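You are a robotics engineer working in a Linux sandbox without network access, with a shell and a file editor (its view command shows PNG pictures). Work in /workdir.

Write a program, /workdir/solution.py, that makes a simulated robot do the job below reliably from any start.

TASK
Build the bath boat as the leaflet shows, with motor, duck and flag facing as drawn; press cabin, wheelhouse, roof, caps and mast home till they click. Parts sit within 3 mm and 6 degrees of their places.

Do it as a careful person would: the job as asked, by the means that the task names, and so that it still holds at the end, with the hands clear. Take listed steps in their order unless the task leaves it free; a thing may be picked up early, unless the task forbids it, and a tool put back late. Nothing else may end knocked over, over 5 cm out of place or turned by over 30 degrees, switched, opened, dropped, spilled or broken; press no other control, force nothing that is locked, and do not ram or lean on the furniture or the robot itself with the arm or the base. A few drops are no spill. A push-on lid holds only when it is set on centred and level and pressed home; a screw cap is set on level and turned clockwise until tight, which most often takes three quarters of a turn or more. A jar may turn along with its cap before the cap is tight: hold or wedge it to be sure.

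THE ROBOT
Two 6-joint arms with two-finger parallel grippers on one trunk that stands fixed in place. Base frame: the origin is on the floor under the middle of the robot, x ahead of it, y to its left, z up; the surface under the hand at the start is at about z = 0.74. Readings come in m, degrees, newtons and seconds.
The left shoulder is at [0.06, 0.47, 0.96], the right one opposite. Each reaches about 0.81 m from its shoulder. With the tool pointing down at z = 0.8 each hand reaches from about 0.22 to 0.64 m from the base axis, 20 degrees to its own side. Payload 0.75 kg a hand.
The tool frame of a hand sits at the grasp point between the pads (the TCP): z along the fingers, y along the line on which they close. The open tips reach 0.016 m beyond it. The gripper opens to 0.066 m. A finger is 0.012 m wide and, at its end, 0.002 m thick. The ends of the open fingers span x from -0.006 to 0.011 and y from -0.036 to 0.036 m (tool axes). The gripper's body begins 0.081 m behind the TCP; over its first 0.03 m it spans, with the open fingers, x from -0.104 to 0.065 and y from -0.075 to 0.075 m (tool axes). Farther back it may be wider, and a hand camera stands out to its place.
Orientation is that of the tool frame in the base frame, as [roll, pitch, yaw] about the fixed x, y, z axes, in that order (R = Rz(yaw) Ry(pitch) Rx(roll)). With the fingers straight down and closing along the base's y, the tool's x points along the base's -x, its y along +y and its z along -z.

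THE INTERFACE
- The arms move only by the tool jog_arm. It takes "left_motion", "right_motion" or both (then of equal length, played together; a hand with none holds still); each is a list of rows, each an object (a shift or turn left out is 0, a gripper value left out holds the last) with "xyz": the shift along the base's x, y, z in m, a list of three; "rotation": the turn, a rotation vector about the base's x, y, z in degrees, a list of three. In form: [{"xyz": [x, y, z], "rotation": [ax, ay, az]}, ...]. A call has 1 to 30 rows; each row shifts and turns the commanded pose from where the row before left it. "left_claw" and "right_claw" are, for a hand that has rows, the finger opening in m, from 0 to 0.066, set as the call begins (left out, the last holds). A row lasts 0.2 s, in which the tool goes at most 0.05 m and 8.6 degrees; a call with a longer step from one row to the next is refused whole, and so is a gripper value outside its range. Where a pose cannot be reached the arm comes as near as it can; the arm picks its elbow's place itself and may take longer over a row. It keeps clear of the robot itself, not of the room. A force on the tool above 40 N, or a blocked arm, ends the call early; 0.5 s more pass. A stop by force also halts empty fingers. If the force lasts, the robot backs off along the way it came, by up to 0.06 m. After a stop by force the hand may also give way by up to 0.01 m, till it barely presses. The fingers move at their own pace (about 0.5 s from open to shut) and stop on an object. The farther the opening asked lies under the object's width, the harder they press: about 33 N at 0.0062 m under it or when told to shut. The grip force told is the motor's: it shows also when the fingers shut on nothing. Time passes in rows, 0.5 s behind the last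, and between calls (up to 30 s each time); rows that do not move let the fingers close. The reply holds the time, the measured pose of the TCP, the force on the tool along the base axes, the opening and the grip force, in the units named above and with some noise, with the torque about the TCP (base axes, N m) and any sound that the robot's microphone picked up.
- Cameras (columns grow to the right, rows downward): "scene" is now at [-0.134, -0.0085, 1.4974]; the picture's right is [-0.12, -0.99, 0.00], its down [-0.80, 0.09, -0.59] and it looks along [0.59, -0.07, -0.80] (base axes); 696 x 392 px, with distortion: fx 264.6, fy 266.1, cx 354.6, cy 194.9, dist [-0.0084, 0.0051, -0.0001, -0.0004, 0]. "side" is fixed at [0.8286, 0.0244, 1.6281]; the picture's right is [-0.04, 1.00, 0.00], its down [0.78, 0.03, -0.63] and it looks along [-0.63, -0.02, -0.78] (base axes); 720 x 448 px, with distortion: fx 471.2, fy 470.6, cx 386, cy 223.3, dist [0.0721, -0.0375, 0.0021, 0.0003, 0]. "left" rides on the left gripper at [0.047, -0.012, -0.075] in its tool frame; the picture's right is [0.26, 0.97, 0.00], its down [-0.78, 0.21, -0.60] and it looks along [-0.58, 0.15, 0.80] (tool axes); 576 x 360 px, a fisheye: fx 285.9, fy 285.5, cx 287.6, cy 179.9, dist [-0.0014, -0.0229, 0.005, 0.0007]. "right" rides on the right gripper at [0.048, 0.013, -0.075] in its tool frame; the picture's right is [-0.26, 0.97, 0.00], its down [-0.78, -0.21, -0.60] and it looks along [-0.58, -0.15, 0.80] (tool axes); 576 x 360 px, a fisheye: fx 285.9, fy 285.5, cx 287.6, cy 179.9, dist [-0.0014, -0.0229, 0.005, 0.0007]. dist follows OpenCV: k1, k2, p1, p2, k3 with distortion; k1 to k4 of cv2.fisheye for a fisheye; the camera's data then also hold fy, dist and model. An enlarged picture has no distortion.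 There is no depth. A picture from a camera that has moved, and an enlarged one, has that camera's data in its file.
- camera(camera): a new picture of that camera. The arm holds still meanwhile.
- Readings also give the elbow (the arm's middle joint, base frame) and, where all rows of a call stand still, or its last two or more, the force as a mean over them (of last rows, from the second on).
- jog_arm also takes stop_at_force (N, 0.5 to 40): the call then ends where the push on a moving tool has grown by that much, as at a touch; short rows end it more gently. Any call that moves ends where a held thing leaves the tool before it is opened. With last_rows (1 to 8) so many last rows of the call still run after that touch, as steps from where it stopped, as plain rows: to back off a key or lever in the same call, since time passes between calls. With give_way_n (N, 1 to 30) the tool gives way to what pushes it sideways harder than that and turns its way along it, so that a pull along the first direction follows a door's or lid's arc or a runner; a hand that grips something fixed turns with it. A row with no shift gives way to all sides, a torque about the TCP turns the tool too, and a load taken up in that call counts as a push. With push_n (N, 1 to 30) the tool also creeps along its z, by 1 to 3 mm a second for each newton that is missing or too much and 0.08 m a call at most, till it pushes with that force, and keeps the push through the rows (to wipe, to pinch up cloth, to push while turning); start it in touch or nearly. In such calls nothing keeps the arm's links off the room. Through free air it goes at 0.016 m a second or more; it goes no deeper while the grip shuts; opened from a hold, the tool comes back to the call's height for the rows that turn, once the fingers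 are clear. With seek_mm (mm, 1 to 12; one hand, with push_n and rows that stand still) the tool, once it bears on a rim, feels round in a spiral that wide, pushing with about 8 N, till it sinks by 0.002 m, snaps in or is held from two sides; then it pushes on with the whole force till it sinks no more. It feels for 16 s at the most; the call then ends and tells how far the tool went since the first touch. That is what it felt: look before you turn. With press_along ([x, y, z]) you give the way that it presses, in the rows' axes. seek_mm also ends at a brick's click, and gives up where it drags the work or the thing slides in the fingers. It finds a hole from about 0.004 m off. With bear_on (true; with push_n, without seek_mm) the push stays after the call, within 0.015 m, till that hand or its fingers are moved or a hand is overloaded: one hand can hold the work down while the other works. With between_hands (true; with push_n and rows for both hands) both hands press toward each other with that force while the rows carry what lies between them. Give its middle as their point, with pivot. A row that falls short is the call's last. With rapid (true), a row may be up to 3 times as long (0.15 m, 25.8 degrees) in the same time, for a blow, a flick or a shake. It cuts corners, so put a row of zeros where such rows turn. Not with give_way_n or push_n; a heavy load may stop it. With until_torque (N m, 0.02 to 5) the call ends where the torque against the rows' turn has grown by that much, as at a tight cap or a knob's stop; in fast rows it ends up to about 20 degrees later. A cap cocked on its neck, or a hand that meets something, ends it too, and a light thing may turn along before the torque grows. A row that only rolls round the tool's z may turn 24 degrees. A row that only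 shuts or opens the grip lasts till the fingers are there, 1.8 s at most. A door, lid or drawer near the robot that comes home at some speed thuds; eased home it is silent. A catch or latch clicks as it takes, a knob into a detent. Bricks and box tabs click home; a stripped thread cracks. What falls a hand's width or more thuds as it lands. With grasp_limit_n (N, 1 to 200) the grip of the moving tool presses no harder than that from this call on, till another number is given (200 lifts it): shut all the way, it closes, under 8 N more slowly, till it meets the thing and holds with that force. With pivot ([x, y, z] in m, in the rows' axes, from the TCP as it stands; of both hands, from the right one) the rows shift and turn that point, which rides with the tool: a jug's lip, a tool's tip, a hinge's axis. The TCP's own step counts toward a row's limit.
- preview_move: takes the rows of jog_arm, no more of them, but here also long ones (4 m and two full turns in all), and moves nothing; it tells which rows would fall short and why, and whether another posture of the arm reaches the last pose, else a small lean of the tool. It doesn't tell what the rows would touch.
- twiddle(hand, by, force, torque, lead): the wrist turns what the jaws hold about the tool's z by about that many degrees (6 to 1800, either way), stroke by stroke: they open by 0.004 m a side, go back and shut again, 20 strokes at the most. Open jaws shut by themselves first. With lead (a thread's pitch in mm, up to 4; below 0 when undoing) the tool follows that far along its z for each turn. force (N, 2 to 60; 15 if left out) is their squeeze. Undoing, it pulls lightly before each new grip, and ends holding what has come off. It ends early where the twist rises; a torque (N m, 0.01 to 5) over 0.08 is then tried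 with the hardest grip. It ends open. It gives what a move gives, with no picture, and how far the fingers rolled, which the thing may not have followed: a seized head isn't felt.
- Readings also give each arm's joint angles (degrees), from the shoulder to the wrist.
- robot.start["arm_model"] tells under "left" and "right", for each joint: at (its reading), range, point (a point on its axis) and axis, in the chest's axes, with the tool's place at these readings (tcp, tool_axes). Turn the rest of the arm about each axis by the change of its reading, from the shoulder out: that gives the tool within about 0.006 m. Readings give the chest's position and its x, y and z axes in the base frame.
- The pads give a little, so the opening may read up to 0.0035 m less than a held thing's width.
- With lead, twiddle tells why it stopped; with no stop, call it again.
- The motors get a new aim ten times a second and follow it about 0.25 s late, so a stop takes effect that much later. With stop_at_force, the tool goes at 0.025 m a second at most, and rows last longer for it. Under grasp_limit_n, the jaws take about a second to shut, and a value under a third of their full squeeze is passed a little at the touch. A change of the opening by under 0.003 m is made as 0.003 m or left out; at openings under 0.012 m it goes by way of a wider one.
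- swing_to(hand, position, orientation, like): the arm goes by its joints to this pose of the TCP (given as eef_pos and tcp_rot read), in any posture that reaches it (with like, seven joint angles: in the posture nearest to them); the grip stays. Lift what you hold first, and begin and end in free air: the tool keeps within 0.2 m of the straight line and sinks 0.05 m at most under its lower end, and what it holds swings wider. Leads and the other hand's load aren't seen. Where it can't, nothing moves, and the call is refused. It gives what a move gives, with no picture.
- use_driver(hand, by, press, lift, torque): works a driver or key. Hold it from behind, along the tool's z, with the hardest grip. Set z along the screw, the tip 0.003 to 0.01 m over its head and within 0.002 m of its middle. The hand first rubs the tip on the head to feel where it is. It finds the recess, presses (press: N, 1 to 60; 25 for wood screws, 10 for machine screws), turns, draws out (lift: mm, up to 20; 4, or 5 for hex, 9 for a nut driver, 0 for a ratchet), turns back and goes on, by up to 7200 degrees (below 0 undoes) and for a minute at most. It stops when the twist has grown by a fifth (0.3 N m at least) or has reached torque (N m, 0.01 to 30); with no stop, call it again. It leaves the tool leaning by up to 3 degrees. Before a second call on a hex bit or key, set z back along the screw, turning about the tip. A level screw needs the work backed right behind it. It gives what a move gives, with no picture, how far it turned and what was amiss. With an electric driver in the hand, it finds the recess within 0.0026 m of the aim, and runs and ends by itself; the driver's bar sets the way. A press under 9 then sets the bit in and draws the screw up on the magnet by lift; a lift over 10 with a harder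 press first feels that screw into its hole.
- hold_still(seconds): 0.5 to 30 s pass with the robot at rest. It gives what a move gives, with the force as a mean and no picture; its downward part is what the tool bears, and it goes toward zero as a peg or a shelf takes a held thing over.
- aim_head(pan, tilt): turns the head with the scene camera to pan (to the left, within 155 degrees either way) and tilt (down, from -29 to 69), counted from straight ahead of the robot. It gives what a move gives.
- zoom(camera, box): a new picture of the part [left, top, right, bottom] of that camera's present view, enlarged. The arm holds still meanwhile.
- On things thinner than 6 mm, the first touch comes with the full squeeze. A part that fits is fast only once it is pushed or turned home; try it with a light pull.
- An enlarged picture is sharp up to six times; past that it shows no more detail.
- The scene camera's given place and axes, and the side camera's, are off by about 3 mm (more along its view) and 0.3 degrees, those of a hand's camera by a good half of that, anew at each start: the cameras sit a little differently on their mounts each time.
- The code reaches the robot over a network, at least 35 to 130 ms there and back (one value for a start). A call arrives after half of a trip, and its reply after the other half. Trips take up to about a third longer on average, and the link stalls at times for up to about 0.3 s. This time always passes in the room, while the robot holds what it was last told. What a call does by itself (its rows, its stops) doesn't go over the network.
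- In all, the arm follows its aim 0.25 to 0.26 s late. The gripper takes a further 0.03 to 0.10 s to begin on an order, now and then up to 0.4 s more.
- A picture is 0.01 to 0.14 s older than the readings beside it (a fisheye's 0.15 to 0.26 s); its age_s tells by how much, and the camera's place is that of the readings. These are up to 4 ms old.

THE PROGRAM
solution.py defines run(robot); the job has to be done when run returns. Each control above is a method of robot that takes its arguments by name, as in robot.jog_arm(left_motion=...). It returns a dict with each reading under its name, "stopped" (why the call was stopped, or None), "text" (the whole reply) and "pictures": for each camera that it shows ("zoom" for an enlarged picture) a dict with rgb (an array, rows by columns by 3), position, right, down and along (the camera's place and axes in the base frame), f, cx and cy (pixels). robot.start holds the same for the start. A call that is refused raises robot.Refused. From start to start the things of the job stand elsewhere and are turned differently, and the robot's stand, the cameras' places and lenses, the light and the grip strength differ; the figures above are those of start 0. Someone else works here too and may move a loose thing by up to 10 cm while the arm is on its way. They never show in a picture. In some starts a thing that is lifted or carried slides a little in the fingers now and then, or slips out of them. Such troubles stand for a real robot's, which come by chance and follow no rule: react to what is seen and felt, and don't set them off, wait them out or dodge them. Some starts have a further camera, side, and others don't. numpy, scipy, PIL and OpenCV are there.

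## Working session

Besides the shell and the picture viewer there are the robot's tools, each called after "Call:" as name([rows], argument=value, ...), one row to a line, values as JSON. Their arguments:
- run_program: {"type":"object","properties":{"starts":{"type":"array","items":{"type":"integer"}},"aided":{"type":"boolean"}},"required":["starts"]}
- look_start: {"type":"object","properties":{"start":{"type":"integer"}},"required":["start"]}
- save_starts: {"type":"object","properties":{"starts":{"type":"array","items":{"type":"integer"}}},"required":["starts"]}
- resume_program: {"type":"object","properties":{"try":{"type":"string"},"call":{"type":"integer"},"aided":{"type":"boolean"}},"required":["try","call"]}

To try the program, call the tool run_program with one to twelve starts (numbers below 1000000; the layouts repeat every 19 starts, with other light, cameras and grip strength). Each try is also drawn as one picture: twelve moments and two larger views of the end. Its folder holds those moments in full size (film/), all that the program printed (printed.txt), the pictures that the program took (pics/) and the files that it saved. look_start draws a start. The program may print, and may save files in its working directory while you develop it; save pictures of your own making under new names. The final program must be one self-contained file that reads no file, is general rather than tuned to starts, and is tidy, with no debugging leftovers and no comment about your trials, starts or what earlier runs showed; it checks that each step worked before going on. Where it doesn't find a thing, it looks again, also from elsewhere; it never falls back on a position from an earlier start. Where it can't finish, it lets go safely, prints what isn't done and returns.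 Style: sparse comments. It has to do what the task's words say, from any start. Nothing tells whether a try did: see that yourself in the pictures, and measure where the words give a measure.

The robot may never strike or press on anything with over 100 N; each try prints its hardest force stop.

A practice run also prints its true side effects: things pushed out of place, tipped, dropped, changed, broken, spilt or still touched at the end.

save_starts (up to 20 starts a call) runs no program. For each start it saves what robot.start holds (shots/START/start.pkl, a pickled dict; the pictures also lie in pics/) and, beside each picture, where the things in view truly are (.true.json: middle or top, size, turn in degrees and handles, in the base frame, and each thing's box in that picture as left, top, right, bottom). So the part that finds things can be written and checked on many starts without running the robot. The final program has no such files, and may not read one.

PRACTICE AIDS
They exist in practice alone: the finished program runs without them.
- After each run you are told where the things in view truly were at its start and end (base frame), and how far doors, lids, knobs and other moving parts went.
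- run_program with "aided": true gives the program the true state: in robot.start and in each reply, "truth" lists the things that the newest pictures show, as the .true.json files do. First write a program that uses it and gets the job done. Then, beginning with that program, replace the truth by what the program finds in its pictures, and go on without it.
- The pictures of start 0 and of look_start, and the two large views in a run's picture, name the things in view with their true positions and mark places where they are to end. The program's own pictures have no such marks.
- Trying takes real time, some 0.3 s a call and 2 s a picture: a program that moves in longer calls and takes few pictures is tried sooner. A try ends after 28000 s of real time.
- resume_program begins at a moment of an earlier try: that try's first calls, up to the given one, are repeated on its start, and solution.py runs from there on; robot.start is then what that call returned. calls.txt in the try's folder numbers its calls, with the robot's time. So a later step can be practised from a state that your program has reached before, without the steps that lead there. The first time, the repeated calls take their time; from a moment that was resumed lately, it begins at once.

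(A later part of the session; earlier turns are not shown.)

```bash
cd /workdir && cat src/a_math.py src/b_shape.py src/d_view.py
```

```text
import itertools
import math

import cv2
import numpy as np
from scipy.spatial import ConvexHull, Delaunay, cKDTree
from scipy.spatial.transform import Rotation

MM = 0.001
DEG = math.pi / 180
EX, EY, EZ = np.eye(3)


def unit(v):
    v = np.asarray(v, float)
    return v / np.maximum(np.linalg.norm(v, axis=-1, keepdims=True), 1e-12)


def rot(v):
    return cv2.Rodrigues(np.asarray(v, float).reshape(3, 1).copy())[0]


def rotvec(R):
    return Rotation.from_matrix(R).as_rotvec()


def rx(a):
    c, s = math.cos(a), math.sin(a)
    return np.array([[1, 0, 0], [0, c, -s], [0, s, c]])


def ry(a):
    c, s = math.cos(a), math.sin(a)
    return np.array([[c, 0, s], [0, 1, 0], [-s, 0, c]])


def rz(a):
    c, s = math.cos(a), math.sin(a)
    return np.array([[c, -s, 0], [s, c, 0], [0, 0, 1]])


def pose(p=(0, 0, 0), R=None):
    T = np.eye(4)
    T[:3, 3] = p
    if R is not None:
        T[:3, :3] = R
    return T


def inv(T):
    return pose(-T[:3, :3].T @ T[:3, 3], T[:3, :3].T)


def apply(T, P):
    return P @ T[:3, :3].T + T[:3, 3]


def shifted(T, d):
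    return pose(T[:3, 3] + d, T[:3, :3])


def gap(A, B):
    """Shift and turn that take pose A to pose B."""
    return np.r_[B[:3, 3] - A[:3, 3], rotvec(B[:3, :3] @ A[:3, :3].T)]


def moved(T, d):
    return pose(T[:3, 3] + d[:3], rot(d[3:]) @ T[:3, :3])


def norm(v):
    return float(np.linalg.norm(v))


def angle(a, b):
    return math.acos(float(np.clip(unit(a) @ unit(b), -1, 1)))


def wrap(a):
    return (a + math.pi) % (2 * math.pi) - math.pi


def heading(T):
    return math.atan2(T[1, 0], T[0, 0])


def align(a, b):
    """Smallest rotation that takes direction a to direction b."""
    axis = np.cross(unit(a), unit(b))
    if norm(axis) < 1e-9:
        axis = np.cross(a, EX if abs(unit(a)[0]) < 0.9 else EY)
    return rot(unit(axis) * angle(a, b))


def skew(v):
    return np.array([[0, -v[2], v[1]], [v[2], 0, -v[0]], [-v[1], v[0], 0]])


# ---------------------------------------------------------------- shapes (drawn in mm)

BLUE, GREEN, RED, WHITE, BROWN, YELLOW, ORANGE, BLACK, STEEL, NAVY, WOOD, GREY, HAND = range(13)


def rect(x0, x1, y0, y1):
    return np.array([[x0, y0], [x1, y0], [x1, y1], [x0, y1]], float)


def square(half, x=0.0, y=0.0):
    return rect(x - half, x + half, y - half, y + half)


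def circle(r, x=0.0, y=0.0, n=32):
    a = np.arange(n) * 2 * math.pi / n
    r = r * (1 + (math.pi / n) ** 2 / 3)
    return np.c_[x + r * np.cos(a), y + r * np.sin(a)]


def level(outline, z):
    return np.c_[outline, np.full(len(outline), float(z))]


class Shape:
    """A surface of flat quadrilaterals, with the creases and colours a camera sees of it."""

    def __init__(self):
        self.corners, self.colours, self.keys = [], [], []

    def face(self, points, colour, key=None):
        self.corners.append([points[min(i, len(points) - 1)] for i in range(4)])
        self.colours.append(colour)
        self.keys.append(key)

    def loft(self, rings, colour, T=None, smooth=False):
        rings = [apply(T, r) for r in rings] if T is not None else rings
        n, first = len(rings[0]), len(self.keys)
        for k, (a, b) in enumerate(zip(rings, rings[1:])):
            for i in range(n):
                j = (i + 1) % n
                tint = colour(k, i) if callable(colour) else colour
                flat = n < 12 or abs(np.cross(a[1] - a[0], a[2] - a[0]) @ (b[0] - a[0])) < 1e-9
                self.face([a[i], a[j], b[j], b[i]], tint,
                          (first, tint) if smooth else None if flat else (first, k, tint))
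        return self

    def cover(self, outline, z, colour, holes=(), up=True, T=None):
        points = np.vstack([outline, *holes])
        for corners in Delaunay(points).simplices:
            mid = tuple(points[corners].mean(0))
            if all(cv2.pointPolygonTest(h.astype(np.float32), mid, False) < 0 for h in holes):
                P = level(points[corners], z)[::1 if up else -1]
                self.face(P if T is None else apply(T, P), colour)
        return self

    def prism(self, sections, colour, T=None):
        self.loft([level(o, z) for o, z in sections], colour, T)
        self.cover(*sections[0], colour, up=False, T=T)
        return self.cover(*sections[-1], colour, T=T)

    def box(self, x0, x1, y0, y1, z0, z1, colour, T=None):
        return self.prism([(rect(x0, x1, y0, y1), z0), (rect(x0, x1, y0, y1), z1)], colour, T)

    def lathe(self, profile, colour, T=None, smooth=False, n=32):
        return self.loft([level(circle(r, n=n), z) for r, z in profile], colour, T, smooth)

    def done(self):
        raw = np.array(self.corners, float)
        normals = np.cross(raw[:, 2] - raw[:, 0], raw[:, 3] - raw[:, 1])
        self.areas = np.linalg.norm(normals, axis=1) / 2 * MM * MM
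        self.normals = unit(normals)
        self.colours = np.array(self.colours)
        planes = np.round(np.c_[self.normals * 50, (self.normals * raw[:, 0]).sum(1) * 5 + 0.013])
        names = {}
        self.patches = np.array([names.setdefault(key or (*plane, c), len(names))
                                 for key, plane, c in zip(self.keys, planes.tolist(), self.colours)])
        _, self.firsts, index = np.unique(np.round(raw.reshape(-1, 3), 3), axis=0,
                                          return_index=True, return_inverse=True)
        self.points = raw.reshape(-1, 3)[self.firsts] * MM
        self.quads = index.reshape(-1, 4)
        self.offsets = (self.normals * self.points[self.quads[:, 0]]).sum(1)
        sides = {}
        for f, quad in enumerate(self.quads.tolist()):
            for a, b in zip(quad, quad[1:] + quad[:1]):
                if a != b:
                    sides.setdefault((min(a, b), max(a, b)), []).append(f)
        self.edges = np.array([(*ends, faces[i], faces[min(i + 1, len(faces) - 1)])
                               for ends, faces in sides.items() for i in range(0, len(faces), 2)])
        f, g = self.edges[:, 2:].T
        self.creased = (self.patches[f] != self.patches[g]) | (f == g)
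        self.low, self.high = self.points.min(0), self.points.max(0)
        self.middle = (self.low + self.high) / 2
        self.radius = float(np.linalg.norm(self.points - self.middle, axis=1).max())
        self.convex = self.points[ConvexHull(self.points).vertices]
        return self


# ---------------------------------------------------------------- seeing

def spread(counts):
    """For runs of these lengths: which run each item is in, and its place in that run."""
    run = np.repeat(np.arange(len(counts)), counts)
    return run, np.arange(len(run)) - np.repeat(np.cumsum(counts) - counts, counts)


class View:
    """An undistorted picture, and the pose of its camera (x right, y down, z ahead)."""

    def __init__(self, picture, T=None):
        self.rgb = np.asarray(picture["rgb"])
        self.f = float(picture["f"])
        self.centre = np.array([picture["cx"], picture["cy"]], float) - 0.5
        self.size = np.array(self.rgb.shape[1::-1])
        self.T = camera_pose(picture) if T is None else T
        self.smooth = cv2.GaussianBlur(self.rgb.astype(np.float32), (0, 0), 0.8)
        self.cache = {}

    def project(self, P):
        P = (P - self.T[:3, 3]) @ self.T[:3, :3]
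        return P[..., :2] / np.maximum(P[..., 2:], 1e-3) * self.f + self.centre, P[..., 2]

    def ray(self, uv):
        d = (np.asarray(uv, float) - self.centre) / self.f
        return np.concatenate([d, np.ones_like(d[..., :1])], -1) @ self.T[:3, :3].T

    def on_plane(self, uv, z):
        d = self.ray(uv)
        return self.T[:3, 3] + d * ((z - self.T[2, 3]) / np.minimum(d[..., 2:], -1e-3))

    def holds(self, uv, border=0):
        return np.all((uv >= border) & (uv <= self.size - 1 - border), axis=-1)

    def sample(self, image, uv):
        return cv2.remap(image, uv.astype(np.float32), None, cv2.INTER_LINEAR,
                         borderMode=cv2.BORDER_REPLICATE)

    def grain(self):
        """Edge direction at each pixel as a doubled angle, fading out where the edge is faint."""
        if "grain" not in self.cache:
            gx, gy = (cv2.Sobel(self.smooth, cv2.CV_32F, *d, scale=1 / 8) for d in ((1, 0), (0, 1)))
            terms = np.dstack([(gx * gx - gy * gy).sum(2), 2 * (gx * gy).sum(2), (gx * gx + gy * gy).sum(2)])
            terms = cv2.GaussianBlur(terms, (0, 0), 0.7)
            self.cache["grain"] = terms[..., :2] / (terms[..., 2:] + 6 * self.noise() ** 2 + 4)
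        return self.cache["grain"]

    def noise(self):
        if "noise" not in self.cache:
            step = np.linalg.norm(self.smooth[::3, 2::3][:, :150] - self.smooth[::3, :-2:3][:, :150], axis=2) / 2
            self.cache["noise"] = max(0.3, float(np.percentile(step, 40)))
        return self.cache["noise"]


def camera_pose(picture):
    axes = np.array([picture["right"], picture["down"], picture["along"]]).T
    return pose(picture["position"], Rotation.from_matrix(axes).as_matrix())


class Drawing:
    """What a view would show of these (shape, pose) bodies, round the first `own` of them."""

    def __init__(self, view, bodies, own=1, limit=300):
        self.view, self.bodies, self.own = view, bodies, own
        self.seen = [view.project(apply(T, s.points)) for s, T in bodies]
        self.front = [s.normals @ apply(inv(T), view.T[:3, 3]) > s.offsets + 1e-7 for s, T in bodies]
        uv = np.vstack([uv for uv, _ in self.seen[:own]])
        self.corner = np.clip(np.floor(uv.min(0)) - 6, 0, view.size - 2)
        extent = np.clip(np.ceil(uv.max(0)) + 6, self.corner + 2, view.size) - self.corner
        self.scale = min(2.0, limit / math.sqrt(extent.prod()))
        self.w, self.h = (extent * self.scale).astype(int) + 1
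        parts = []
        for k, ((s, _), (uv, z), front) in enumerate(zip(bodies, self.seen, self.front)):
            faces = np.flatnonzero(front & (z[s.quads].min(1) > 0.004))
            parts.append(((uv[s.quads[faces]] - self.corner) * self.scale, 1 / z[s.quads[faces]],
                          np.full(len(faces), k), s.patches[faces] + 1000 * k, s.colours[faces]))
        uv, near, body, patch, colour = (np.concatenate(p) for p in zip(*parts))
        self.face, self.near = self.rasterise(uv, near)
        self.body, self.patch, self.colour = (np.r_[a, -1] for a in (body, patch, colour))

    def rasterise(self, uv, near):
        x, y = uv[..., 0], uv[..., 1]
        ax, ay, an = (v[:, 2] - v[:, 0] for v in (x, y, near))
        bx, by, bn = (v[:, 3] - v[:, 1] for v in (x, y, near))
        det = ax * by - ay * bx
        top = np.clip(np.ceil(y.min(1)), 0, self.h).astype(int)
        rows = np.clip(np.floor(y.max(1)) + 1, 0, self.h).astype(int) - top
        f, row = spread(np.where((np.abs(det) > 1e-6) & (x.max(1) >= 0) & (x.min(1) < self.w), rows, 0))
        row = row + top[f]
        x0, y0, x1, y1 = x[f], y[f], np.roll(x, -1, 1)[f], np.roll(y, -1, 1)[f]
        t = (row[:, None] - y0) / np.where(y1 == y0, 1e-12, y1 - y0)
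        cut, crosses = x0 + t * (x1 - x0), (t >= 0) & (t <= 1)
        left = np.clip(np.ceil(np.where(crosses, cut, 1e9).min(1)), 0, self.w).astype(int)
        right = np.clip(np.floor(np.where(crosses, cut, -1e9).max(1)) + 1, 0, self.w).astype(int)
        per_x, per_y = (an * by - ay * bn)[f] / det[f], (ax * bn - an * bx)[f] / det[f]
        start = near[f, 0] + per_x * (left - x0[:, 0]) + per_y * (row - y0[:, 0])
        span, i = spread(np.maximum(right - left, 0))
        keys = (((start[span] + per_x[span] * i) * 1e6).astype(np.int64) << 16) + (f + 1)[span]
        depth = np.zeros(self.h * self.w, np.int64)
        np.maximum.at(depth, (row * self.w + left)[span] + i, keys)
        depth = depth.reshape(self.h, self.w)
        return (depth & 0xFFFF) - 1, (depth >> 16) / 1e6

    def at(self, uv):
        x, y = np.moveaxis(np.round((uv - self.corner) * self.scale).astype(int), -1, 0)
        x, y = np.clip(x, 0, self.w - 1), np.clip(y, 0, self.h - 1)
        return self.face[y, x], 1 / np.maximum(self.near[y, x], 1e-3)

    def outline(self, count=400):
        """Evenly spaced points on the visible creases and contours."""
        found = []
        for k in range(self.own):
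            (s, T), (uv, z), front = self.bodies[k], self.seen[k], self.front[k]
            a, b, f, g = s.edges.T
            e = np.flatnonzero(((s.creased & (front[f] | front[g])) | (front[f] != front[g]))
                               & (np.minimum(z[a], z[b]) > 0.01))
            found.append((apply(T, s.points[a[e]]), apply(T, s.points[b[e]]), uv[b[e]] - uv[a[e]],
                          np.full(len(e), k), e, s.patches[s.edges[e, 2:]] + 1000 * k))
        A, B, run, body, edge, beside = (np.concatenate(p) for p in zip(*found))
        lengths = np.linalg.norm(run, axis=1)
        ends = np.cumsum(lengths)
        marks = np.arange(0.3, lengths.sum(), max(1.0, lengths.sum() / (5 * count)))
        e = np.searchsorted(ends, marks)
        t = 1 - (ends[e] - marks) / lengths[e]
        P = A[e] + t[:, None] * (B[e] - A[e])
        uv, z = self.view.project(P)
        across = run[e][:, ::-1] * [1, -1] / lengths[e, None]
        pixel = max(1.0, 1 / self.scale)
        face, depth = self.at(uv[:, None] + across[:, None] * (pixel * np.array([-1.1, 1.1, -3.5, 3.5]))[:, None])
        slack = 0.0002 + 3 * pixel * z / self.view.f
        patch, behind = self.patch[face[:, :2]], (depth[:, :2] - z[:, None]) / slack[:, None]
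        mine = (patch[:, :, None] == beside[e, None]).any(2) & (np.abs(behind) < 1 + 0.004 / slack[:, None])
        ok = self.view.holds(uv, 3) & (patch[:, 0] != patch[:, 1]) & (mine | (behind > -1.5)).all(1)
        ok &= (mine | ((np.abs(behind) < 1) & (self.body[face[:, :2]] == body[e, None]))).any(1)
        ok &= (self.colour[face] != HAND).all(1)
        keep = np.flatnonzero(ok)
        keep = keep[np.linspace(0, len(keep) - 1, min(count, len(keep))).astype(int)]
        e = e[keep]
        return Outline(P[keep], unit(B[e] - A[e]), self.colour[face[keep, 2:]], body[e], edge[e], t[keep],
                       patch[keep] == self.patch[face[keep, 2:]])


class Outline:
    def __init__(self, P, along, colours, body, edge, t, alone):
        self.P, self.along, self.colours, self.body = P, along, colours, body
        self.edge, self.t, self.alone = edge, t, alone

    def locate(self, view, T=np.eye(4)):
        P = apply(T, self.P)
        uv, z = view.project(P)
        run = unit(view.project(P + 1e-4 * self.along @ T[:3, :3].T)[0] - uv)
        return P, uv, z, run[:, ::-1] * [1, -1]
```

```bash
cd /workdir && cat src/e_fit.py src/k_kin.py exp/rig.py exp/collect.py
```

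```text
def edge_candidates(view, uv, across, reach, colours=None, keep=4):
    """The likeliest edges along each point's normal: their offsets in pixels and their weights."""
    steps = np.arange(-reach - 3, reach + 4, dtype=float)
    line = uv[:, None] + across[:, None] * steps[:, None]
    side = across[:, None, ::-1] * [1.3, -1.3]
    a, b = view.sample(view.smooth, line + side), view.sample(view.smooth, line - side)
    profile = (a + b + view.sample(view.smooth, line)) / 3
    rise = np.linalg.norm(profile[:, 2:] - profile[:, :-2], axis=2) / 2
    drift = np.linalg.norm((a - b)[:, 1:-1], axis=2) / 2.6
    before, here, after = rise[:, 1:-3], rise[:, 2:-2], rise[:, 3:-1]
    floor = 2.2 * view.noise() + 0.5
    weight = here ** 2 / (here ** 2 + floor ** 2) * (here / (here + 6)) ** 0.5
    weight *= (here ** 2 / (here ** 2 + drift[:, 2:-2] ** 2 + 1e-6)) ** 4
    weight *= (here >= before) & (here > after) & view.holds(line[:, 3:-3], 1)
    if colours is not None:
        weight *= colour_agreement(view, line, colours)
    offset = steps[3:-3] + 0.5 * (before - after) / np.minimum(before - 2 * here + after, -1e-6)
    best = np.argsort(-weight, 1)[:, :keep]
    weight = np.take_along_axis(weight, best, 1)
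    return np.where(weight > 0, np.take_along_axis(offset, best, 1), 0), weight


def sensitivity(view, P, uv, z, across, pivot):
    """Pixels along each normal per shift and turn of the bodies about the pivot."""
    n = np.c_[across, -(across * (uv - view.centre)).sum(1) / view.f] * (view.f / z)[:, None]
    n = n @ view.T[:3, :3].T
    return np.c_[n, np.cross(P - pivot, n)]


def best_shift(view, uv, across, reach, stride=1):
    """Scores of all shifts of an outline in the picture, by how well edge directions agree."""
    grain = view.grain()
    doubled = np.c_[across[:, 0] ** 2 - across[:, 1] ** 2, 2 * across[:, 0] * across[:, 1]].astype(np.float32)
    steps = np.arange(-reach, reach + 1, stride)
    x, y = (np.clip(np.round(uv[:, k, None]).astype(int) + steps, 0, view.size[k] - 1) for k in (0, 1))
    return np.einsum("nyxk,nk->yx", grain[y[:, :, None], x[:, None, :]], doubled) / len(uv), steps


class Fit:
    """Moves a group of bodies, as one, until their outline lies on the picture's edges.

    sigma is how far off they may be: three shifts and three turns about the pivot, or a covariance."""

    def __init__(self, view, bodies, sigma, others=(), pivot=None, reach=(12, 6, 3), count=300, colour=True):
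        self.view, self.start, self.others, self.colour = view, bodies, list(others), colour
        self.pivot = apply(bodies[0][1], bodies[0][0].middle) if pivot is None else pivot
        sigma = np.asarray(sigma, float)
        self.prior = np.linalg.inv(np.diag(sigma ** 2) if sigma.ndim == 1 else sigma)
        self.change, self.score, self.count = np.zeros(6), 0.0, count
        self.information = np.zeros((6, 6))
        for r in reach:
            if not self.step(r):
                break

    @property
    def motion(self):
        return pose(self.pivot + self.change[:3], rot(self.change[3:])) @ pose(-self.pivot)

    @property
    def bodies(self):
        M = self.motion
        return [(s, M @ T) for s, T in self.start]

    @property
    def T(self):
        return self.motion @ self.start[0][1]

    def step(self, reach):
        view = self.view
        self.drawing = Drawing(view, self.bodies + self.others, len(self.start), 160 if reach > 4 else 300)
        self.outline = o = self.drawing.outline(self.count)
        if len(o.P) < 12:
            self.score = 0.0
            return False
        P, uv, z, across = o.locate(view)
        offset, weight = edge_candidates(view, uv, across, reach, o.colours if self.colour else None)
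        J = sensitivity(view, P, uv, z, across, self.pivot + self.change[:3])
        trust = np.where(o.alone.all(1), 1.0, 0.5) * min(1.0, 60 / len(P))
        x = np.zeros(6)
        for blur in np.geomspace(reach * 0.55, max(0.6, reach * 0.13), 9):
            near = weight * np.exp(-0.5 * ((offset - (J @ x)[:, None]) / blur) ** 2)
            total = near.sum(1) + 1e-9
            target = (near * offset).sum(1) / total
            w = trust * total / (total + 0.12) / blur ** 2
            self.information = J.T @ (J * w[:, None])
            x = np.linalg.solve(self.information + self.prior, J.T @ (w * target) - self.prior @ self.change)
        self.change = np.r_[self.change[:3] + x[:3], rotvec(rot(x[3:]) @ rot(self.change[3:]))]
        self.J, self.weights, self.residual = J, w, target - J @ x
        self.matched = (weight * np.exp(-0.5 * ((offset - (J @ x)[:, None]) / 0.9) ** 2)).max(1)
        self.score = float(self.matched.mean())
        return True


class Kinematics:
    """Closed-form model of one arm: waist, shoulder, elbow and a three-axis wrist."""

    def __init__(self, model, chest):
        used = [0, 1, 3, 4, 5, 6]
        points = np.array(model["point"])[used]
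        self.shoulder = points[1] + np.round(chest, 3)
        side = float(np.sign(model["axis"][0][2]))
        self.signs = np.array([side, 1, 1, side, 1, side])
        limits = np.radians(np.array(model["range"])[used]) * self.signs[:, None]
        self.low, self.high = limits.min(1), limits.max(1)
        upper = points[2] - points[1]
        self.upper = norm(upper)
        out = rz(side * model["at"][0] * DEG) @ EX
        self.crook = math.atan2(upper @ out, upper[2]) - model["at"][1] * DEG
        self.fore = norm(points[4] - points[2])
        self.hand = norm(np.array(model["tcp"]) - points[4])

    def chain(self, q):
        R0 = rz(q[0])
        R2 = R0 @ ry(q[1] + q[2])
        R3 = R2 @ rz(q[3])
        R = R3 @ ry(q[4]) @ rz(q[5])
        elbow = self.shoulder + self.upper * (R0 @ ry(q[1] + self.crook))[:, 2]
        wrist = elbow + self.fore * R2[:, 2]
        axes = np.array([EZ, R0[:, 1], R0[:, 1], R2[:, 2], R3[:, 1], R[:, 2]])
        points = np.array([self.shoulder, self.shoulder, elbow, wrist, wrist, wrist])
        return pose(wrist + self.hand * R[:, 2], R), axes, points

    def forward(self, q):
        return self.chain(q)[0]

    def jacobian(self, q):
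        T, axes, points = self.chain(q)
        return np.vstack([np.cross(axes, T[:3, 3] - points).T, axes.T])

    def stretch(self, T):
        return norm(T[:3, 3] - self.hand * T[:3, 2] - self.shoulder)

    def inverse(self, T, near=None, margin=0.0):
        """Joint angles for a tool pose, or None; with near, those that continue from it."""
        w = T[:3, 3] - self.hand * T[:3, 2] - self.shoulder
        d = norm(w)
        c = (d * d - self.upper ** 2 - self.fore ** 2) / (2 * self.upper * self.fore)
        if abs(c) >= 1:
            return None
        bend = math.acos(c)
        lean = math.atan2(math.hypot(w[0], w[1]), w[2])
        lean -= math.atan2(self.fore * math.sin(bend), self.upper + self.fore * c)
        q = [math.atan2(w[1], w[0]), lean - self.crook, bend + self.crook]
        W = (rz(q[0]) @ ry(q[1] + q[2])).T @ T[:3, :3]
        q += [math.atan2(W[1, 2], W[0, 2]), math.acos(min(1, W[2, 2])), math.atan2(W[2, 1], -W[2, 0])]
        q = np.array(q)
        if near is not None:
            other = q + [0, 0, 0, math.pi, -2 * q[4], math.pi]
            return min((near + wrap(v - near) for v in (q, other)), key=lambda v: norm(v - near))
        return q if np.all((q > self.low + margin) & (q < self.high - margin)) else None


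import pickle, time
from PIL import Image
class Rig:
    def __init__(s,robot):
        s.robot=robot; s.r=robot.start
        s.kin={h:Kinematics(s.r['arm_model'][h],s.r['chest position']) for h in('left','right')}
        s.cmd={h:s.read(h) for h in s.kin}
        s.log=[]; s.n=0
    def read(s,h):
        return pose(s.r[h+'_eef_pos'],Rotation.from_euler('xyz',s.r[h+'_tcp_rot'],degrees=True).as_matrix())
    def q(s,h):
        return s.kin[h].inverse(s.read(h),np.radians(np.delete(s.r[h+'_joint angles'],2))*s.kin[h].signs)
    def play(s,h,poses,**k):
        for i in range(0,len(poses),30):
            rows=[]
            for T in poses[i:i+30]:
                d=gap(s.cmd[h],T); s.cmd[h]=T
                rows.append({'xyz':d[:3].tolist(),'rotation':np.degrees(d[3:]).tolist()})
            s.r=s.robot.jog_arm(**{h+'_motion':rows},**k)
            s.log.append(('jog',h,s.cmd[h],rows,k,{a:b for a,b in s.r.items() if a!='pictures'}))
            if s.r['stopped']: print('stopped',s.r['stopped']); s.cmd[h]=s.read(h); return False
        return True
    def line(s,h,T,step=0.04,**k):
        A=s.cmd[h]; d=gap(A,T); n=int(max(1,np.ceil(norm(d[:3])/step),np.ceil(norm(d[3:])/(8*DEG))))
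        return s.play(h,[moved(A,d*(i+1)/n) for i in range(n)],**k)
    def joint(s,h,T,**k):
        K=s.kin[h]; q0=K.inverse(s.cmd[h],s.q(h)); q1=K.inverse(T)
        n=1
        while 1:
            P=[s.cmd[h]]+[K.forward(q0+(q1-q0)*(i+1)/n) for i in range(n)]
            G=[gap(a,b) for a,b in zip(P,P[1:])]
            if max(max(norm(g[:3])/0.047,norm(g[3:])/(8.3*DEG)) for g in G)<1: break
            n+=1
        return s.play(h,P[1:],**k)
    def shot(s,cam,box=None,tag=None,h=None):
        r=s.robot.zoom(camera=cam,box=box) if box is not None else s.robot.camera(camera=cam)
        p=r['pictures']['zoom' if box is not None else cam]
        s.log.append(('pic',cam,tag,p,{a:b for a,b in s.r.items() if a!='pictures'},{a:b for a,b in r.items() if a!='pictures'}))
        return p
    def save(s): pickle.dump(s.log,open('log.pkl','wb'))
def run(robot):
    g=Rig(robot)
    things=robot.start['truth']
    if isinstance(things,dict): things=things['things']
    mount={}
    for h in g.kin:
        p=robot.start['pictures'][h]
        mount[h]=inv(g.read(h))@pose(p['position'],np.array([p['right'],p['down'],p['along']]).T)
    down=np.diag([-1.,1,-1])
    park={'left':pose([0.25,0.5,1.08],down),'right':pose([0.25,-0.5,1.08],down)}
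    for h in park:
        g.line(h,shifted(g.cmd[h],[0,0,max(0,1.05-g.cmd[h][2,3])])); g.joint(h,park[h])
    for cam in('scene','side'):
        p=robot.start['pictures'][cam]
        for t in things:
            if 'board' in t['name']: continue
            v=np.array([p['right'],p['down'],p['along']])@(np.array(t['centre'])-p['position'])
            u=p['cx']+p['f']*v[0]/v[2]; w=p['cy']+p['f']*v[1]/v[2]
            a=58 if cam=='scene' else (80 if 'hull' in t['name'] else 60)
            H,W=p['rgb'].shape[:2]
            u=np.clip(u,a,W-a);w=np.clip(w,a*.56,H-a*.56)
            if cam=='side' or 'hull' in t['name']: g.shot(cam,[int(u-a),int(w-a*.56),int(u+a),int(w+a*.56)],t)
    try:
      for h in park:
        K=g.kin[h]
        todo=[t for t in things if 'board' not in t['name'] and ((t['centre'][1]>0.04)==(h=='left') or 'hull' in t['name'])]
        for yaw,tilt in((-120,10),(-40,-15),(40,10),(120,-15)):
            for t in todo:
                size=max(t['size']); c=np.array(t['centre'])
                spots=[(c,size)]
                if 'hull' in t['name']:
                    a=rz(t['yaw']*DEG)@EX
                    spots=[(c,0.25),(c+a*0.05,0.11),(c-a*0.07,0.11)]
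                for c,size in spots:
                    az=math.atan2(*(c-K.shoulder)[1::-1])
                    R=rz(az+yaw*DEG)@down@ry(tilt*DEG)
                    C=R@mount[h][:3,:3]
                    dist=0.19 if size<0.1 else 0.21 if size<0.2 else 0.3
                    look=unit(C[:,2]-0.12*C[:,1])
                    T=pose(c-look*dist-R@mount[h][:3,3],R)
                    if K.inverse(T,margin=0.05) is None or K.stretch(T)>0.595 or T[0,3]>0.52 or T[0,3]<0.2: continue
                    g.line(h,shifted(g.cmd[h],[0,0,0.04])) if norm(gap(g.cmd[h],T)[3:])>0.5 else 0
                    g.joint(h,T)
                    a=min(286,max(70,286*size/dist*0.75+45))
                    g.shot(h,[int(288-a),int(max(0,146-a*0.625)),int(288+a),int(min(360,146+a*0.625))],t)
        g.line(h,shifted(g.cmd[h],[0,0,0.08])); g.joint(h,park[h])
    finally: g.save()
```

```bash
cd /workdir && cat exp/pmodels.py dev.py ds.py calib0.py parfit.py t.py mont.py truthlib.py armfit.py; cat par.json
```

```text
class Par(dict):
    def __call__(s,name,default):
        return s.setdefault(name,default)
def m_hull(p):
    s=Shape()
    xs=p('stern',-77);w=p('w',42);h=p('h',30)
    def line(o,oz=0):
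        half=[(xs,-w-o),(p('x1',62)+o*.15,-w-o),(p('x2',93)+o*.5,-p('y2',32)-o*.85),(p('x3',111)+o*.7,-p('y3',18)-o*.7)]
        return np.array(half+[(p('bow',125.5)+o*1.4,0)]+[(x,-y) for x,y in half[::-1]],float)
    top=line(0)
    low=top
    s.loft([level(low,p('z0',0)),level(top,h)],BLUE)
    motor=rect(p('m0',-45),p('m1',-10),-p('mw',13.2),p('mw',13.2))
    bal=circle(p('br',12.2),p('bx',20.5))
    s.cover(top,h,BLUE,[motor,bal])
    s.cover(low,p('z0',0),BLUE,up=False)
    for hole,z in((motor,p('mz',14)),(bal,p('bz',14))):
        s.loft([level(hole,h),level(hole,z)],BLUE); s.cover(hole,z,BLUE)
    for x in(p('lx0',-54.5),p('lx1',43)):
        for y in(-p('ly',21.5),p('ly',21.5)):
            a=p('la',2.6)
            s.prism([(square(a,x,y),h),(square(a,x,y),p('lz1',33.5)),(square(p('lb',1.4),x,y),p('lz2',36))],BLUE)
    s.lathe([(p('sr',7.5),h),(p('sr',7.5),p('sz',46)),(p('sr2',4.8),p('sz',46)),(p('sr3',3.8),p('sz2',45)),(p('sr3',3.8),20),(0,20)],BLUE,pose([p('sx',92.5),0,0]))
    for sg in(-1,1):
        y0,y1=sorted((sg*p('ay0',26),sg*p('ay1',32)))
        ax=p('ax',-112)
        s.box(p('ax0',-125.5),xs,y0,y1,p('az0',16),p('az1',30),BLUE)
        for xo,d in((p('ax0',-125.5),-1),(p('ax1',-99),1)):
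            a=sorted((xo,ax+d*p('as',3.5)));b=sorted((xo,ax+d*p('at',6.5)))
            s.prism([(rect(*a,y0,y1),p('az1',30)),(rect(*a,y0,y1),p('az3',42)),(rect(*b,y0,y1),p('az4',46))],BLUE)
    rail=line(p('ro',0)); rail[[0,-1],0]+=p('rx',1)
    for a,b in zip(rail,rail[1:]):
        d=np.r_[b-a,0]
        s.lathe([(p('rr',1.5),0),(p('rr',1.5),norm(d))],WHITE,pose([*a,p('rz',22)],align(EZ,d)),n=12)
    return s
def m_motor(p):
    s=Shape();a=p('a',16);b=p('b',12);c=p('c',1.5);h=p('h',30)
    s.prism([(rect(-a+c,a-c,-b+c,b-c),0),(rect(-a,a,-b,b),p('cz',3)),(rect(-a,a,-b,b),h)],GREEN)
    x=p('gx',-8)
    s.lathe([(p('gr',6.5),h),(p('gr',6.5),p('gz',32)),(0,p('gz',32))],WHITE,pose([x,0,0]),n=16)
    return s
def m_ballast(p):
    r=p('r',11);c=p('c',1.5);cz=p('cz',1.5);h=p('h',30)
    return Shape().lathe([(0,0),(r-c,0),(r,cz),(r,h-cz),(r-c,h),(0,h)],STEEL)
def m_wheel(p):
    s=Shape();T=pose(R=rx(-90*DEG));r=p('r',27);w=p('w',22);t=p('t',3);c=p('c',0.5);ar=p('ar',3);L=p('L',35)
    for a,b in((-w,-w+t),(w-t,w)):
        s.lathe([(0,a),(r-c,a),(r,a+c),(r,b-c),(r-c,b),(0,b)],RED,T,n=48)
    s.lathe([(p('hr',5),-w+t),(p('hr',5),w-t)],RED,T,n=16)
    s.lathe([(0,-L),(ar-.6,-L),(ar,-L+.6),(ar,-w)],STEEL,T,n=16)
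    s.lathe([(ar,w),(ar,L-.6),(ar-.6,L),(0,L)],STEEL,T,n=16)
    for k in range(8):
        s.box(4,p('pr',26),-w+t,w-t,-p('pt',1),p('pt',1),RED,pose(R=ry(k*45*DEG)))
    return s
def m_cabin(p):
    s=Shape();a=p('a',55);b=p('b',28);h=p('h',26);t=p('t',3)
    o=rect(-a,a,-b,b);i=rect(-a+t,a-t,-b+t,b-t)
    s.loft([level(i,h-3),level(i,0),level(o,0),level(o,h)],WHITE)
    s.cover(o,h,WHITE);s.cover(i,h-3,WHITE,up=False)
    r=p('pr',4)
    for x in(p('px0',-38),p('px1',-10)):
        s.lathe([(r,h),(r,p('pz1',77.5)),(p('pr2',3),p('pz',79)),(0,p('pz',79))],WHITE,pose([x,0,0]),n=20)
    for k in range(-2,3):
        for sg in(1,-1):
            s.lathe([(p('wr',5),0),(0,0)],NAVY,pose([k*p('wd',19),sg*(b+p('wo',0.2)),p('wz',12)],rx(-sg*90*DEG)),n=16)
    return s
def m_deck(p):
    s=Shape();a=p('a',58);b=p('b',29);h=p('h',8);r=p('r',7)
    o=np.vstack([np.array([sx*(a-r),sy*(b-r)])+r*np.array([[math.cos(t),math.sin(t)] for t in(k+np.arange(5)/4)*90*DEG]) for k,(sx,sy) in enumerate(((1,1),(-1,1),(-1,-1),(1,-1)))])
    holes=[circle(p('hr',4.8),x,n=20) for x in(p('hx0',-38),p('hx1',-10))]
    s.loft([level(o,0),level(o,h)],BROWN);s.cover(o,h,BROWN,holes);s.cover(o,0,BROWN,holes,up=False)
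    for c in holes: s.loft([level(c,h),level(c,0)],BROWN)
    x=p('bx',31);q=p('bq',13.5)
    s.prism([(square(q,x),h),(square(q,x),p('bz1',12.5)),(square(p('bq2',12.7),x),p('bz',14))],BROWN)
    s.lathe([(p('pr',2.5),p('bz',14)),(p('pr',2.5),p('pz1',20.5)),(p('pr2',1.5),p('pz',22)),(0,p('pz',22))],BROWN,pose([x,0,0]),n=16)
    return s
def m_duck(p):
    s=Shape();r=p('r',8.3)
    s.lathe([(0,9),(p('hr',3),9),(p('hr',3),1),(p('hr2',4),0),(r,0),(r,p('z1',9)),(p('r2',8),p('z2',12.5)),(p('r3',5.5),p('z3',15))],YELLOW,n=24)
    s.lathe([(p('r4',4.5),p('z3',15)),(p('r5',6.7),p('z5',17.5)),(p('r6',6.7),p('z6',21.5)),(p('r7',4.8),p('z7',24.3))],YELLOW,n=24,smooth=True)
    s.lathe([(0,p('z7',24.3)),(p('cr',5.3),p('z7',24.3)),(p('cr',5.3),p('z8',27)),(0,p('z8',27))],WHITE,n=24)
    s.box(5,p('bx',11.5),-p('bw',3),p('bw',3),p('bz0',17.3),p('bz1',19.7),ORANGE)
    for y in(-1,1):
        e=p('er',1.0)
        s.lathe([(0,-e),(e*.87,-e/2),(e*.87,e/2),(0,e)],BLACK,pose([p('ex',5.6),y*p('ey',3.2),p('ez',22)]),smooth=True,n=8)
    return s
def m_house(p):
    s=Shape();a=p('a',17);i=p('i',14);z1=p('z1',16);z2=p('z2',37);h=p('h',42);c=p('c',13)
    for lo,hi in((0,z1),(z2,h)):
        s.loft([level(square(i),lo),level(square(a),lo),level(square(a),hi),level(square(i),hi),level(square(i),lo)],WHITE)
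    for k in range(4):
        s.box(c,a,c,a,z1,z2,WHITE,pose(R=rz(k*90*DEG)))
    return s
def m_roof(p):
    s=Shape();a=p('a',20);z=p('z',7);h=p('h',15);q=p('q',13.5)
    s.prism([(square(a),z),(square(a),h-p('cz',1)),(square(a-p('c',1)),h)],RED)
    s.prism([(square(q-1.2),0),(square(q),2),(square(q),z)],RED)
    return s
def m_funnel(p):
    r=p('r',10.5);i=p('i',4.7);c=p('c',1.2);h=p('h',36);z0=p('z0',12.5);z1=p('z1',23.5)
    return Shape().lathe([(i+c,0),(r,0),(r,z0),(r,z1),(r,h),(i+c,h),(i,h-c),(i,c),(i+c,0)],lambda k,_:RED if k==2 else BLACK)
def m_cap(p):
    r=p('r',12);h=p('h',13)
    return Shape().lathe([(0,9),(4.2,9),(4.2,1),(5.2,0),(r,0),(r,p('z1',8)),(r,p('z2',11.8)),(p('r2',10.8),h),(p('r3',8),h),(0,h)],lambda k,_:BLACK if k==8 else ORANGE)
def m_ring(p):
    R=p('R',13);r=p('r',5)
    return Shape().lathe([(R+r*math.cos(a),5+r*math.sin(a)) for a in np.arange(17)*22.5*DEG],lambda _,i:WHITE if i%9<3 else ORANGE,smooth=True,n=36)
def m_mast(p):
    s=Shape();r=p('r',3.7);h=p('h',92);c0=p('c0',36);c1=p('c1',50);cr=p('cr',8.5)
    s.lathe([(0,0),(p('tr',2.5),0),(p('r0',3.6),p('tz',2)),(p('r0',3.6),c0)],WHITE,n=20)
    s.lathe([(r,c1),(r,h-.6),(r-.6,h),(0,h)],WHITE,n=20)
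    s.lathe([(0,c0),(cr,c0),(cr,c1),(0,c1)],WHITE,n=24)
    flag=np.array([[-r+.3,p('f0',70)],[-r+.3,p('f1',89)],[p('fx',-28.5),p('fz',80)]])
    s.prism([(flag,-p('ft',0.5)),(flag,p('ft',0.5))],GREEN,pose(R=rx(90*DEG)))
    return s
MODELS={'toy boat hull':m_hull,'clockwork motor':m_motor,'ballast weight':m_ballast,'paddle wheel':m_wheel,'boat cabin':m_cabin,'upper deck':m_deck,'duck captain':m_duck,'wheelhouse':m_house,'wheelhouse roof':m_roof,'boat funnel':m_funnel,'funnel cap':m_cap,'toy life ring':m_ring,'flag mast':m_mast}
import os,sys,pickle,time,json,glob
from PIL import Image
for _f in ['src/a_math.py','src/b_shape.py','exp/pmodels.py','src/d_view.py','src/e_fit.py','src/k_kin.py']:
    if os.path.exists('/workdir/'+_f): exec(compile(open('/workdir/'+_f).read(),_f,'exec'))
from mont import mont
np.set_printoptions(precision=2,suppress=True,linewidth=200)
PAL=np.array([[50,100,200],[50,160,60],[200,40,30],[230,225,210],[150,80,50],[220,170,30],[230,110,30],[40,40,40],[130,130,140],[30,50,90],[200,150,90],[120,120,120],[20,20,20],[90,90,90]],float)
def shade(d):
    rng=np.random.default_rng(0);k=rng.uniform(.6,1,100000)
    return (PAL[d.colour[d.face]]*k[d.patch[d.face]][...,None]).astype(np.uint8)
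def overlay(view,outs,size=420,pad=12,box=None,cols=((0,255,255),(255,0,255),(0,255,0),(255,255,0))):
    uvs=[view.project(o.P)[0] if hasattr(o,'P') else o for o in outs]
    al=np.vstack(uvs)
    if len(al)==0: al=np.array([[0,0],view.size])
    lo,hi=(al.min(0)-pad,al.max(0)+pad) if box is None else (np.array(box[:2]),np.array(box[2:]))
    c=(lo+hi)/2;a=(hi-lo).max()/2;s=size/(2*a)
    im=cv2.warpAffine(view.rgb,np.array([[s,0,-s*(c[0]-a)],[0,s,-s*(c[1]-a)]]),(size,size),flags=cv2.INTER_CUBIC)
    for k,uv in enumerate(uvs):
        for p in (uv-(c-a))*s:
            cv2.circle(im,(int(p[0]*16),int(p[1]*16)),6,cols[k%len(cols)],-1,cv2.LINE_AA,4)
    return im
def label(im,t):
    im=np.ascontiguousarray(im)
    cv2.putText(im,t,(3,13),0,0.45,(0,0,0),3);cv2.putText(im,t,(3,13),0,0.45,(255,255,255),1);return im
import pickle,glob
def pics(pat='runs/004_*'):
    out=[]
    for d in sorted(glob.glob('/workdir/'+pat)):
        for e in pickle.load(open(d+'/log.pkl','rb')):
            if e[0]=='pic': out.append(dict(run=d.split('/')[-1],cam=e[1],t=e[2],p=e[3],r=e[4],r2=e[5]))
    return out
import numpy as np,cv2
def boxof(p):
    tr=p['r2']['truth']
    if isinstance(tr,dict): tr=tr.get('things',tr)
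    c=[t for t in tr if t['name']==p['t']['name']]
    if not c: return None
    t=min(c,key=lambda t:np.linalg.norm(np.array(t['centre'])-p['t']['centre']))
    return t
def crop(p,size=300,m=0.62):
    t=boxof(p)
    if t is None: return None
    b=t.get('box') or list(t['boxes'].values())[0]
    cx,cy=(b[0]+b[2])/2,(b[1]+b[3])/2; a=max(b[2]-b[0],b[3]-b[1])*m
    s=size/(2*a)
    return cv2.warpAffine(p['p']['rgb'],np.array([[s,0,-s*(cx-a)],[0,s,-s*(cy-a)]]),(size,size),flags=cv2.INTER_CUBIC)
def crop(p,size=300,m=0.62):
    q=p['p'];t=p['t']
    v=np.array([q['right'],q['down'],q['along']])@(np.array(t['centre'])-q['position'])
    cx=q['cx']+q['f']*v[0]/v[2];cy=q['cy']+q['f']*v[1]/v[2]
    a=q['f']*(max(t['size'])*0.7+0.012)/v[2]
    s=size/(2*a)
    return cv2.warpAffine(q['rgb'],np.array([[s,0,-s*(cx-a)],[0,s,-s*(cy-a)]]),(size,size),flags=cv2.INTER_CUBIC)
# first poses for the hand pictures, from the rounded truth, with a coarse shift search
from dev import *
from ds import pics
P=pics()
PAR={n:Par() for n in MODELS}
if os.path.exists('par.json'):
    for n,v in json.load(open('par.json')).items(): PAR[n].update(v)
SH={n:m(PAR[n]).done() for n,m in MODELS.items()}
def shift_fit(v,s,T,reach=70,sig=None):
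    best=None
    for a in(-5,-2.5,0,2.5,5):
      for sc in(0.96,1,1.04):
        c=apply(T,s.middle);ax=unit(c-v.T[:3,3])
        T1=pose(v.T[:3,3]+(c-v.T[:3,3])*sc,rot(ax*a*DEG))@pose(-c)@T
        o=Drawing(v,[(s,T1)],limit=150).outline(150)
        if len(o.P)<20: continue
        _,uv,z,n=o.locate(v)
        S,st=best_shift(v,uv,n,reach,2)
        j,i=np.unravel_index(S.argmax(),S.shape)
        if best is None or S.max()>best[0]:
            u0=v.project(c)[0]
            R=align(v.ray(u0),v.ray(u0+[st[i],st[j]]))
            best=(S.max(),pose(v.T[:3,3],R)@pose(-v.T[:3,3])@T1)
    return Fit(v,[(s,best[1])],[.01]*3+[.08]*3,reach=(12,8,5,3,3),colour=False,count=400)
if __name__=='__main__':
    out=[];ims=[]
    s=SH['toy boat hull']
    for k,p in enumerate(P):
        if 'hull' not in p['t']['name']: continue
        t=[x for x in p['r2']['truth'] if 'hull' in x['name']]
        t=t[0] if t else p['t']
        T=pose([*t['centre'][:2],0.74],rz(t['yaw']*DEG))
        v=View(p['p']);f=shift_fit(v,s,T,70 if p['cam'] in('left','right') else 24)
        out.append((k,f.T,f.score,T))
        ims.append(label(overlay(v,[f.outline],300),f'{k} {f.score:.2f}'))
    pickle.dump(out,open('hull0.pkl','wb'))
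    print(np.array([o[2] for o in out]))
    mont(ims[::3][:20],'/tmp/a.png',5)
from dev import *
PAR={n:Par() for n in MODELS}
if os.path.exists('par.json'):
    for n,v in json.load(open('par.json')).items(): PAR[n].update(v)
def savepar(): json.dump(PAR,open('par.json','w'))
def parfit(name,items,fixed=(),rounds=(6,4,3,3,2,2),psig=1.0,count=700,colour=False,sig=[.005]*3+[.05]*3):
    """items: list of [view,T,others]"""
    m=MODELS[name];par=PAR[name]
    for reach in rounds:
        s=m(par).done()
        keys=[k for k in par if k not in fixed]
        dV=[]
        for k in keys:
            q=Par(par);q[k]+=1e-6
            c=np.array(m(q).corners,float).reshape(-1,3)
            if c.shape!=(len(s.quads)*4,3): dV.append(0*s.points);continue
            d=(c[s.firsts]*MM-s.points)/1e-6
            d[np.abs(d).max(1)>0.02]=0
            dV.append(d)
        dV=np.array(dV)
        H=np.eye(len(keys))/psig**2;b=np.zeros(len(keys));sc=[];res=[]
        for it in items:
            v,T=it[:2]
            f=Fit(v,[(s,T)],sig,others=it[2] if len(it)>2 else (),reach=(reach,reach),count=count,colour=colour)
            it[1]=f.T;sc.append(f.score)
            if f.score<0.15: continue
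            o=f.outline;e=s.edges[o.edge]
            dP=(dV[:,e[:,0]]*(1-o.t)[None,:,None]+dV[:,e[:,1]]*o.t[None,:,None])@f.T[:3,:3].T
            A=np.einsum('knc,nc->nk',dP,f.J[:,:3]);W=f.weights[:,None]
            G=np.linalg.inv(f.J.T@(f.J*W)+f.prior);C=A.T@(f.J*W)
            H+=A.T@(A*W)-C@G@C.T;b+=A.T@(f.weights*f.residual)-C@G@(f.J.T@(f.weights*f.residual))
            res.append(np.sqrt((f.weights*f.residual**2).sum()/f.weights.sum()))
        x=np.linalg.solve(H,b)
        for k,d in zip(keys,x): par[k]+=float(np.clip(d*1.3,-1.5,1.5))
    sd=np.sqrt(np.diag(np.linalg.inv(H)))
    print(name,'score',round(np.mean(sc),3),'rms',round(np.mean(res),3),' '.join(f'{k}={par[k]:.2f}'+(f'(±{e:.1f})' if e>0.1 else '') for k,e in zip(keys,sd)))
    return sc
from parfit import *
from ds import pics
P=pics()
H=pickle.load(open('hull0.pkl','rb'))
items=[[View(P[k]['p']),T] for k,T,_,_ in H]
sc=parfit('toy boat hull',items,fixed=('stern','w','h'),rounds=(6,6,4,4,3,3,3,2,2,2,2,2))
savepar()
pickle.dump([(h[0],it[1],s,h[3]) for h,it,s in zip(H,items,sc)],open('hull0.pkl','wb'))
s=m_hull(PAR['toy boat hull']).done()
ims=[]
for (k,*_),(v,T) in zip(H,items):
    if k in(252,275,308,193):
        ims.append(overlay(v,[Drawing(v,[(s,T)],limit=600).outline(900)],800))
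mont(ims+[],'/tmp/a.png',2)
import sys
from PIL import Image
def mont(files,out,cols=2,scale=1.0):
    ims=[Image.open(f).convert('RGB') if isinstance(f,str) else Image.fromarray(f) for f in files]
    ims=[i.resize((int(i.width*scale),int(i.height*scale)),Image.LANCZOS) if scale!=1 else i for i in ims]
    w=max(i.width for i in ims);h=max(i.height for i in ims)
    rows=(len(ims)+cols-1)//cols
    M=Image.new('RGB',(w*cols,h*rows))
    for k,i in enumerate(ims): M.paste(i,((k%cols)*w,(k//cols)*h))
    M.save(out)
if __name__=='__main__':
    mont(sys.argv[4:],sys.argv[1],int(sys.argv[2]),float(sys.argv[3]))
import json,glob
def truth(s):
    rows=[];seen=set()
    for f in sorted(glob.glob(f'/workdir/shots/{s}/pics/*.true.json')):
        for t in json.load(open(f))['things']:
            k=(t['name'],tuple(t['centre']))
            if k in seen: continue
            seen.add(k); rows.append(t)
    return rows
from dev import *
from ds import pics
from scipy.optimize import least_squares
P=pics()
H=pickle.load(open('hull0.pkl','rb'))
for run in sorted(set(p['run'] for p in P)):
    st=pickle.load(open(f"shots/{run.split('start')[1]}/start.pkl",'rb'))
    for k,T,sc,T0 in H:
        p=P[k]
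        if p['run']!=run: continue
        C=camera_pose(p['p']);Ct=T0@inv(T)@C
        if p['cam'] in('left','right'):
            h=p['cam'];r=p['r']
            R=pose(r[h+'_eef_pos'],Rotation.from_euler('xyz',r[h+'_tcp_rot'],degrees=True).as_matrix())
            Rt=Ct@inv(C)@R
            K=Kinematics(st['arm_model'][h],st['chest position'])
            q=K.inverse(R);qt=K.inverse(Rt,q)
            if qt is None: continue
            print(run[9:],h[0],k,round(sc,2),'q',np.round(q/DEG),'dq',(qt-q)/DEG,'dp',gap(R,Rt)[:3]*1000,round(norm(gap(R,Rt)[3:])/DEG,1))
        else: print(run[9:],p['cam'],round(sc,2),gap(T0,T)[:3]*1000,gap(T0,T)[3:]/DEG)
{"toy boat hull": {"stern": -80, "w": 42, "h": 30, "x1": 55.42714366811787, "x2": 85.46196343416787, "y2": 34.964309886293314, "bow": 125.36940369444001, "z0": 0.6149011396722592, "m0": -47.13303536778478, "m1": -13.035015735478554, "mw": 12.994602292109471, "br": 11.939979160331955, "bx": 18.2148039349206, "mz": 13.97993794506466, "bz": 13.778699391412518, "lx0": -56.83430591050285, "lx1": 40.919790548997746, "ly": 21.69729226119312, "la": 2.9437727309478596, "lz1": 34.22335532522873, "lb": 1.5457546930825456, "lz2": 37.317514838626415, "sr": 7.72047051183196, "sz": 45.84646170576985, "sr2": 4.288745817517051, "sr3": 4.375329423828493, "sz2": 45.38199612482299, "sx": 90.60013140427922, "ay0": 26.19346708338373, "ay1": 32.106841612684576, "ax": -112.55293592083221, "ax0": -125.73418734898776, "az0": 12.781279432496541, "az1": 31.197081101011307, "ax1": -99.54301623827102, "as": 3.6386429626820322, "at": 6.457976030143159, "az3": 40.06857751118591, "az4": 45.30086031811282, "ro": 0.5279922077974601, "rx": 1.5656380139803994, "rr": 1.2200858999550834, "rz": 22.311122850817195, "x3": 110.49405808304384, "y3": 18.948789596571164},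 "clockwork motor": {}, "ballast weight": {}, "paddle wheel": {}, "boat cabin": {}, "upper deck": {}, "duck captain": {}, "wheelhouse": {}, "wheelhouse roof": {}, "boat funnel": {}, "funnel cap": {}, "toy life ring": {}, "flag mast": {}}
```

```bash
cd /workdir && ls runs/002_start0 runs/002_start0/pics | head -50
```

```text
runs/002_start0:
boardl.png
boardr.png
calls.txt
film
film.png
hull.png
leaf.png
leaf1.png
leaf2.png
leaf3.png
leaf4.png
pics
printed.txt
sboardl.png
sboardr.png
shull.png
solution.py

runs/002_start0/pics:
000_left.json
000_left.png
000_right.json
000_right.png
000_scene.json
000_scene.png
000_side.json
000_side.png
002_zoom.json
002_zoom.png
003_zoom.json
003_zoom.png
004_zoom.json
004_zoom.png
005_zoom.json
005_zoom.png
006_zoom.json
006_zoom.png
007_zoom.json
007_zoom.png
008_zoom.json
008_zoom.png
009_zoom.json
009_zoom.png
010_zoom.json
010_zoom.png
011_zoom.json
011_zoom.png
012_zoom.json
012_zoom.png
```

View /workdir/start0/pics/000_side.png

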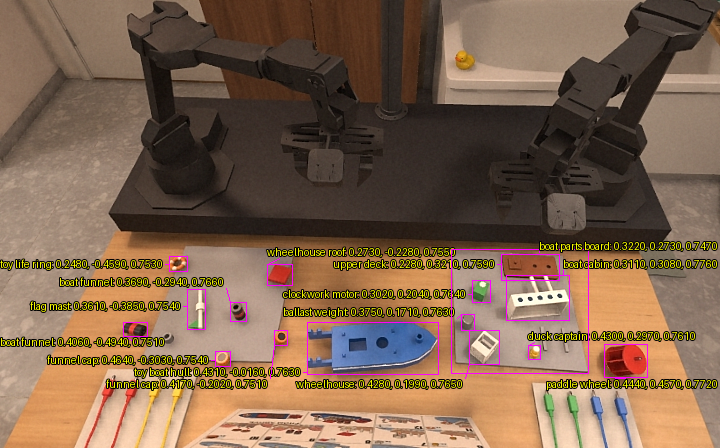

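View /workdir/start0/pics/000_scene.png

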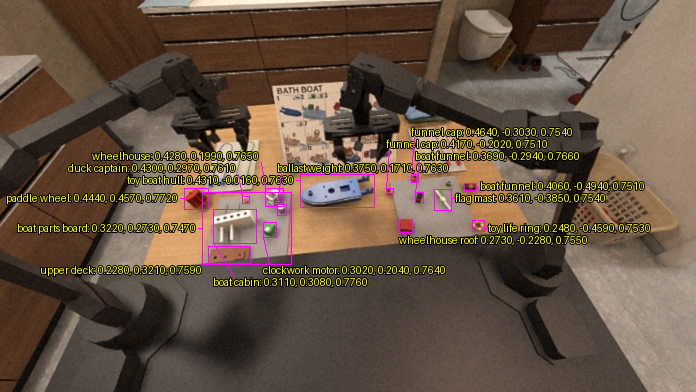

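```bash
cd /workdir && python mont.py /tmp/a.png 2 1.3 runs/002_start0/leaf1.png runs/002_start0/leaf2.png runs/002_start0/leaf3.png runs/002_start0/leaf4.png
```

```text
(no output)
```

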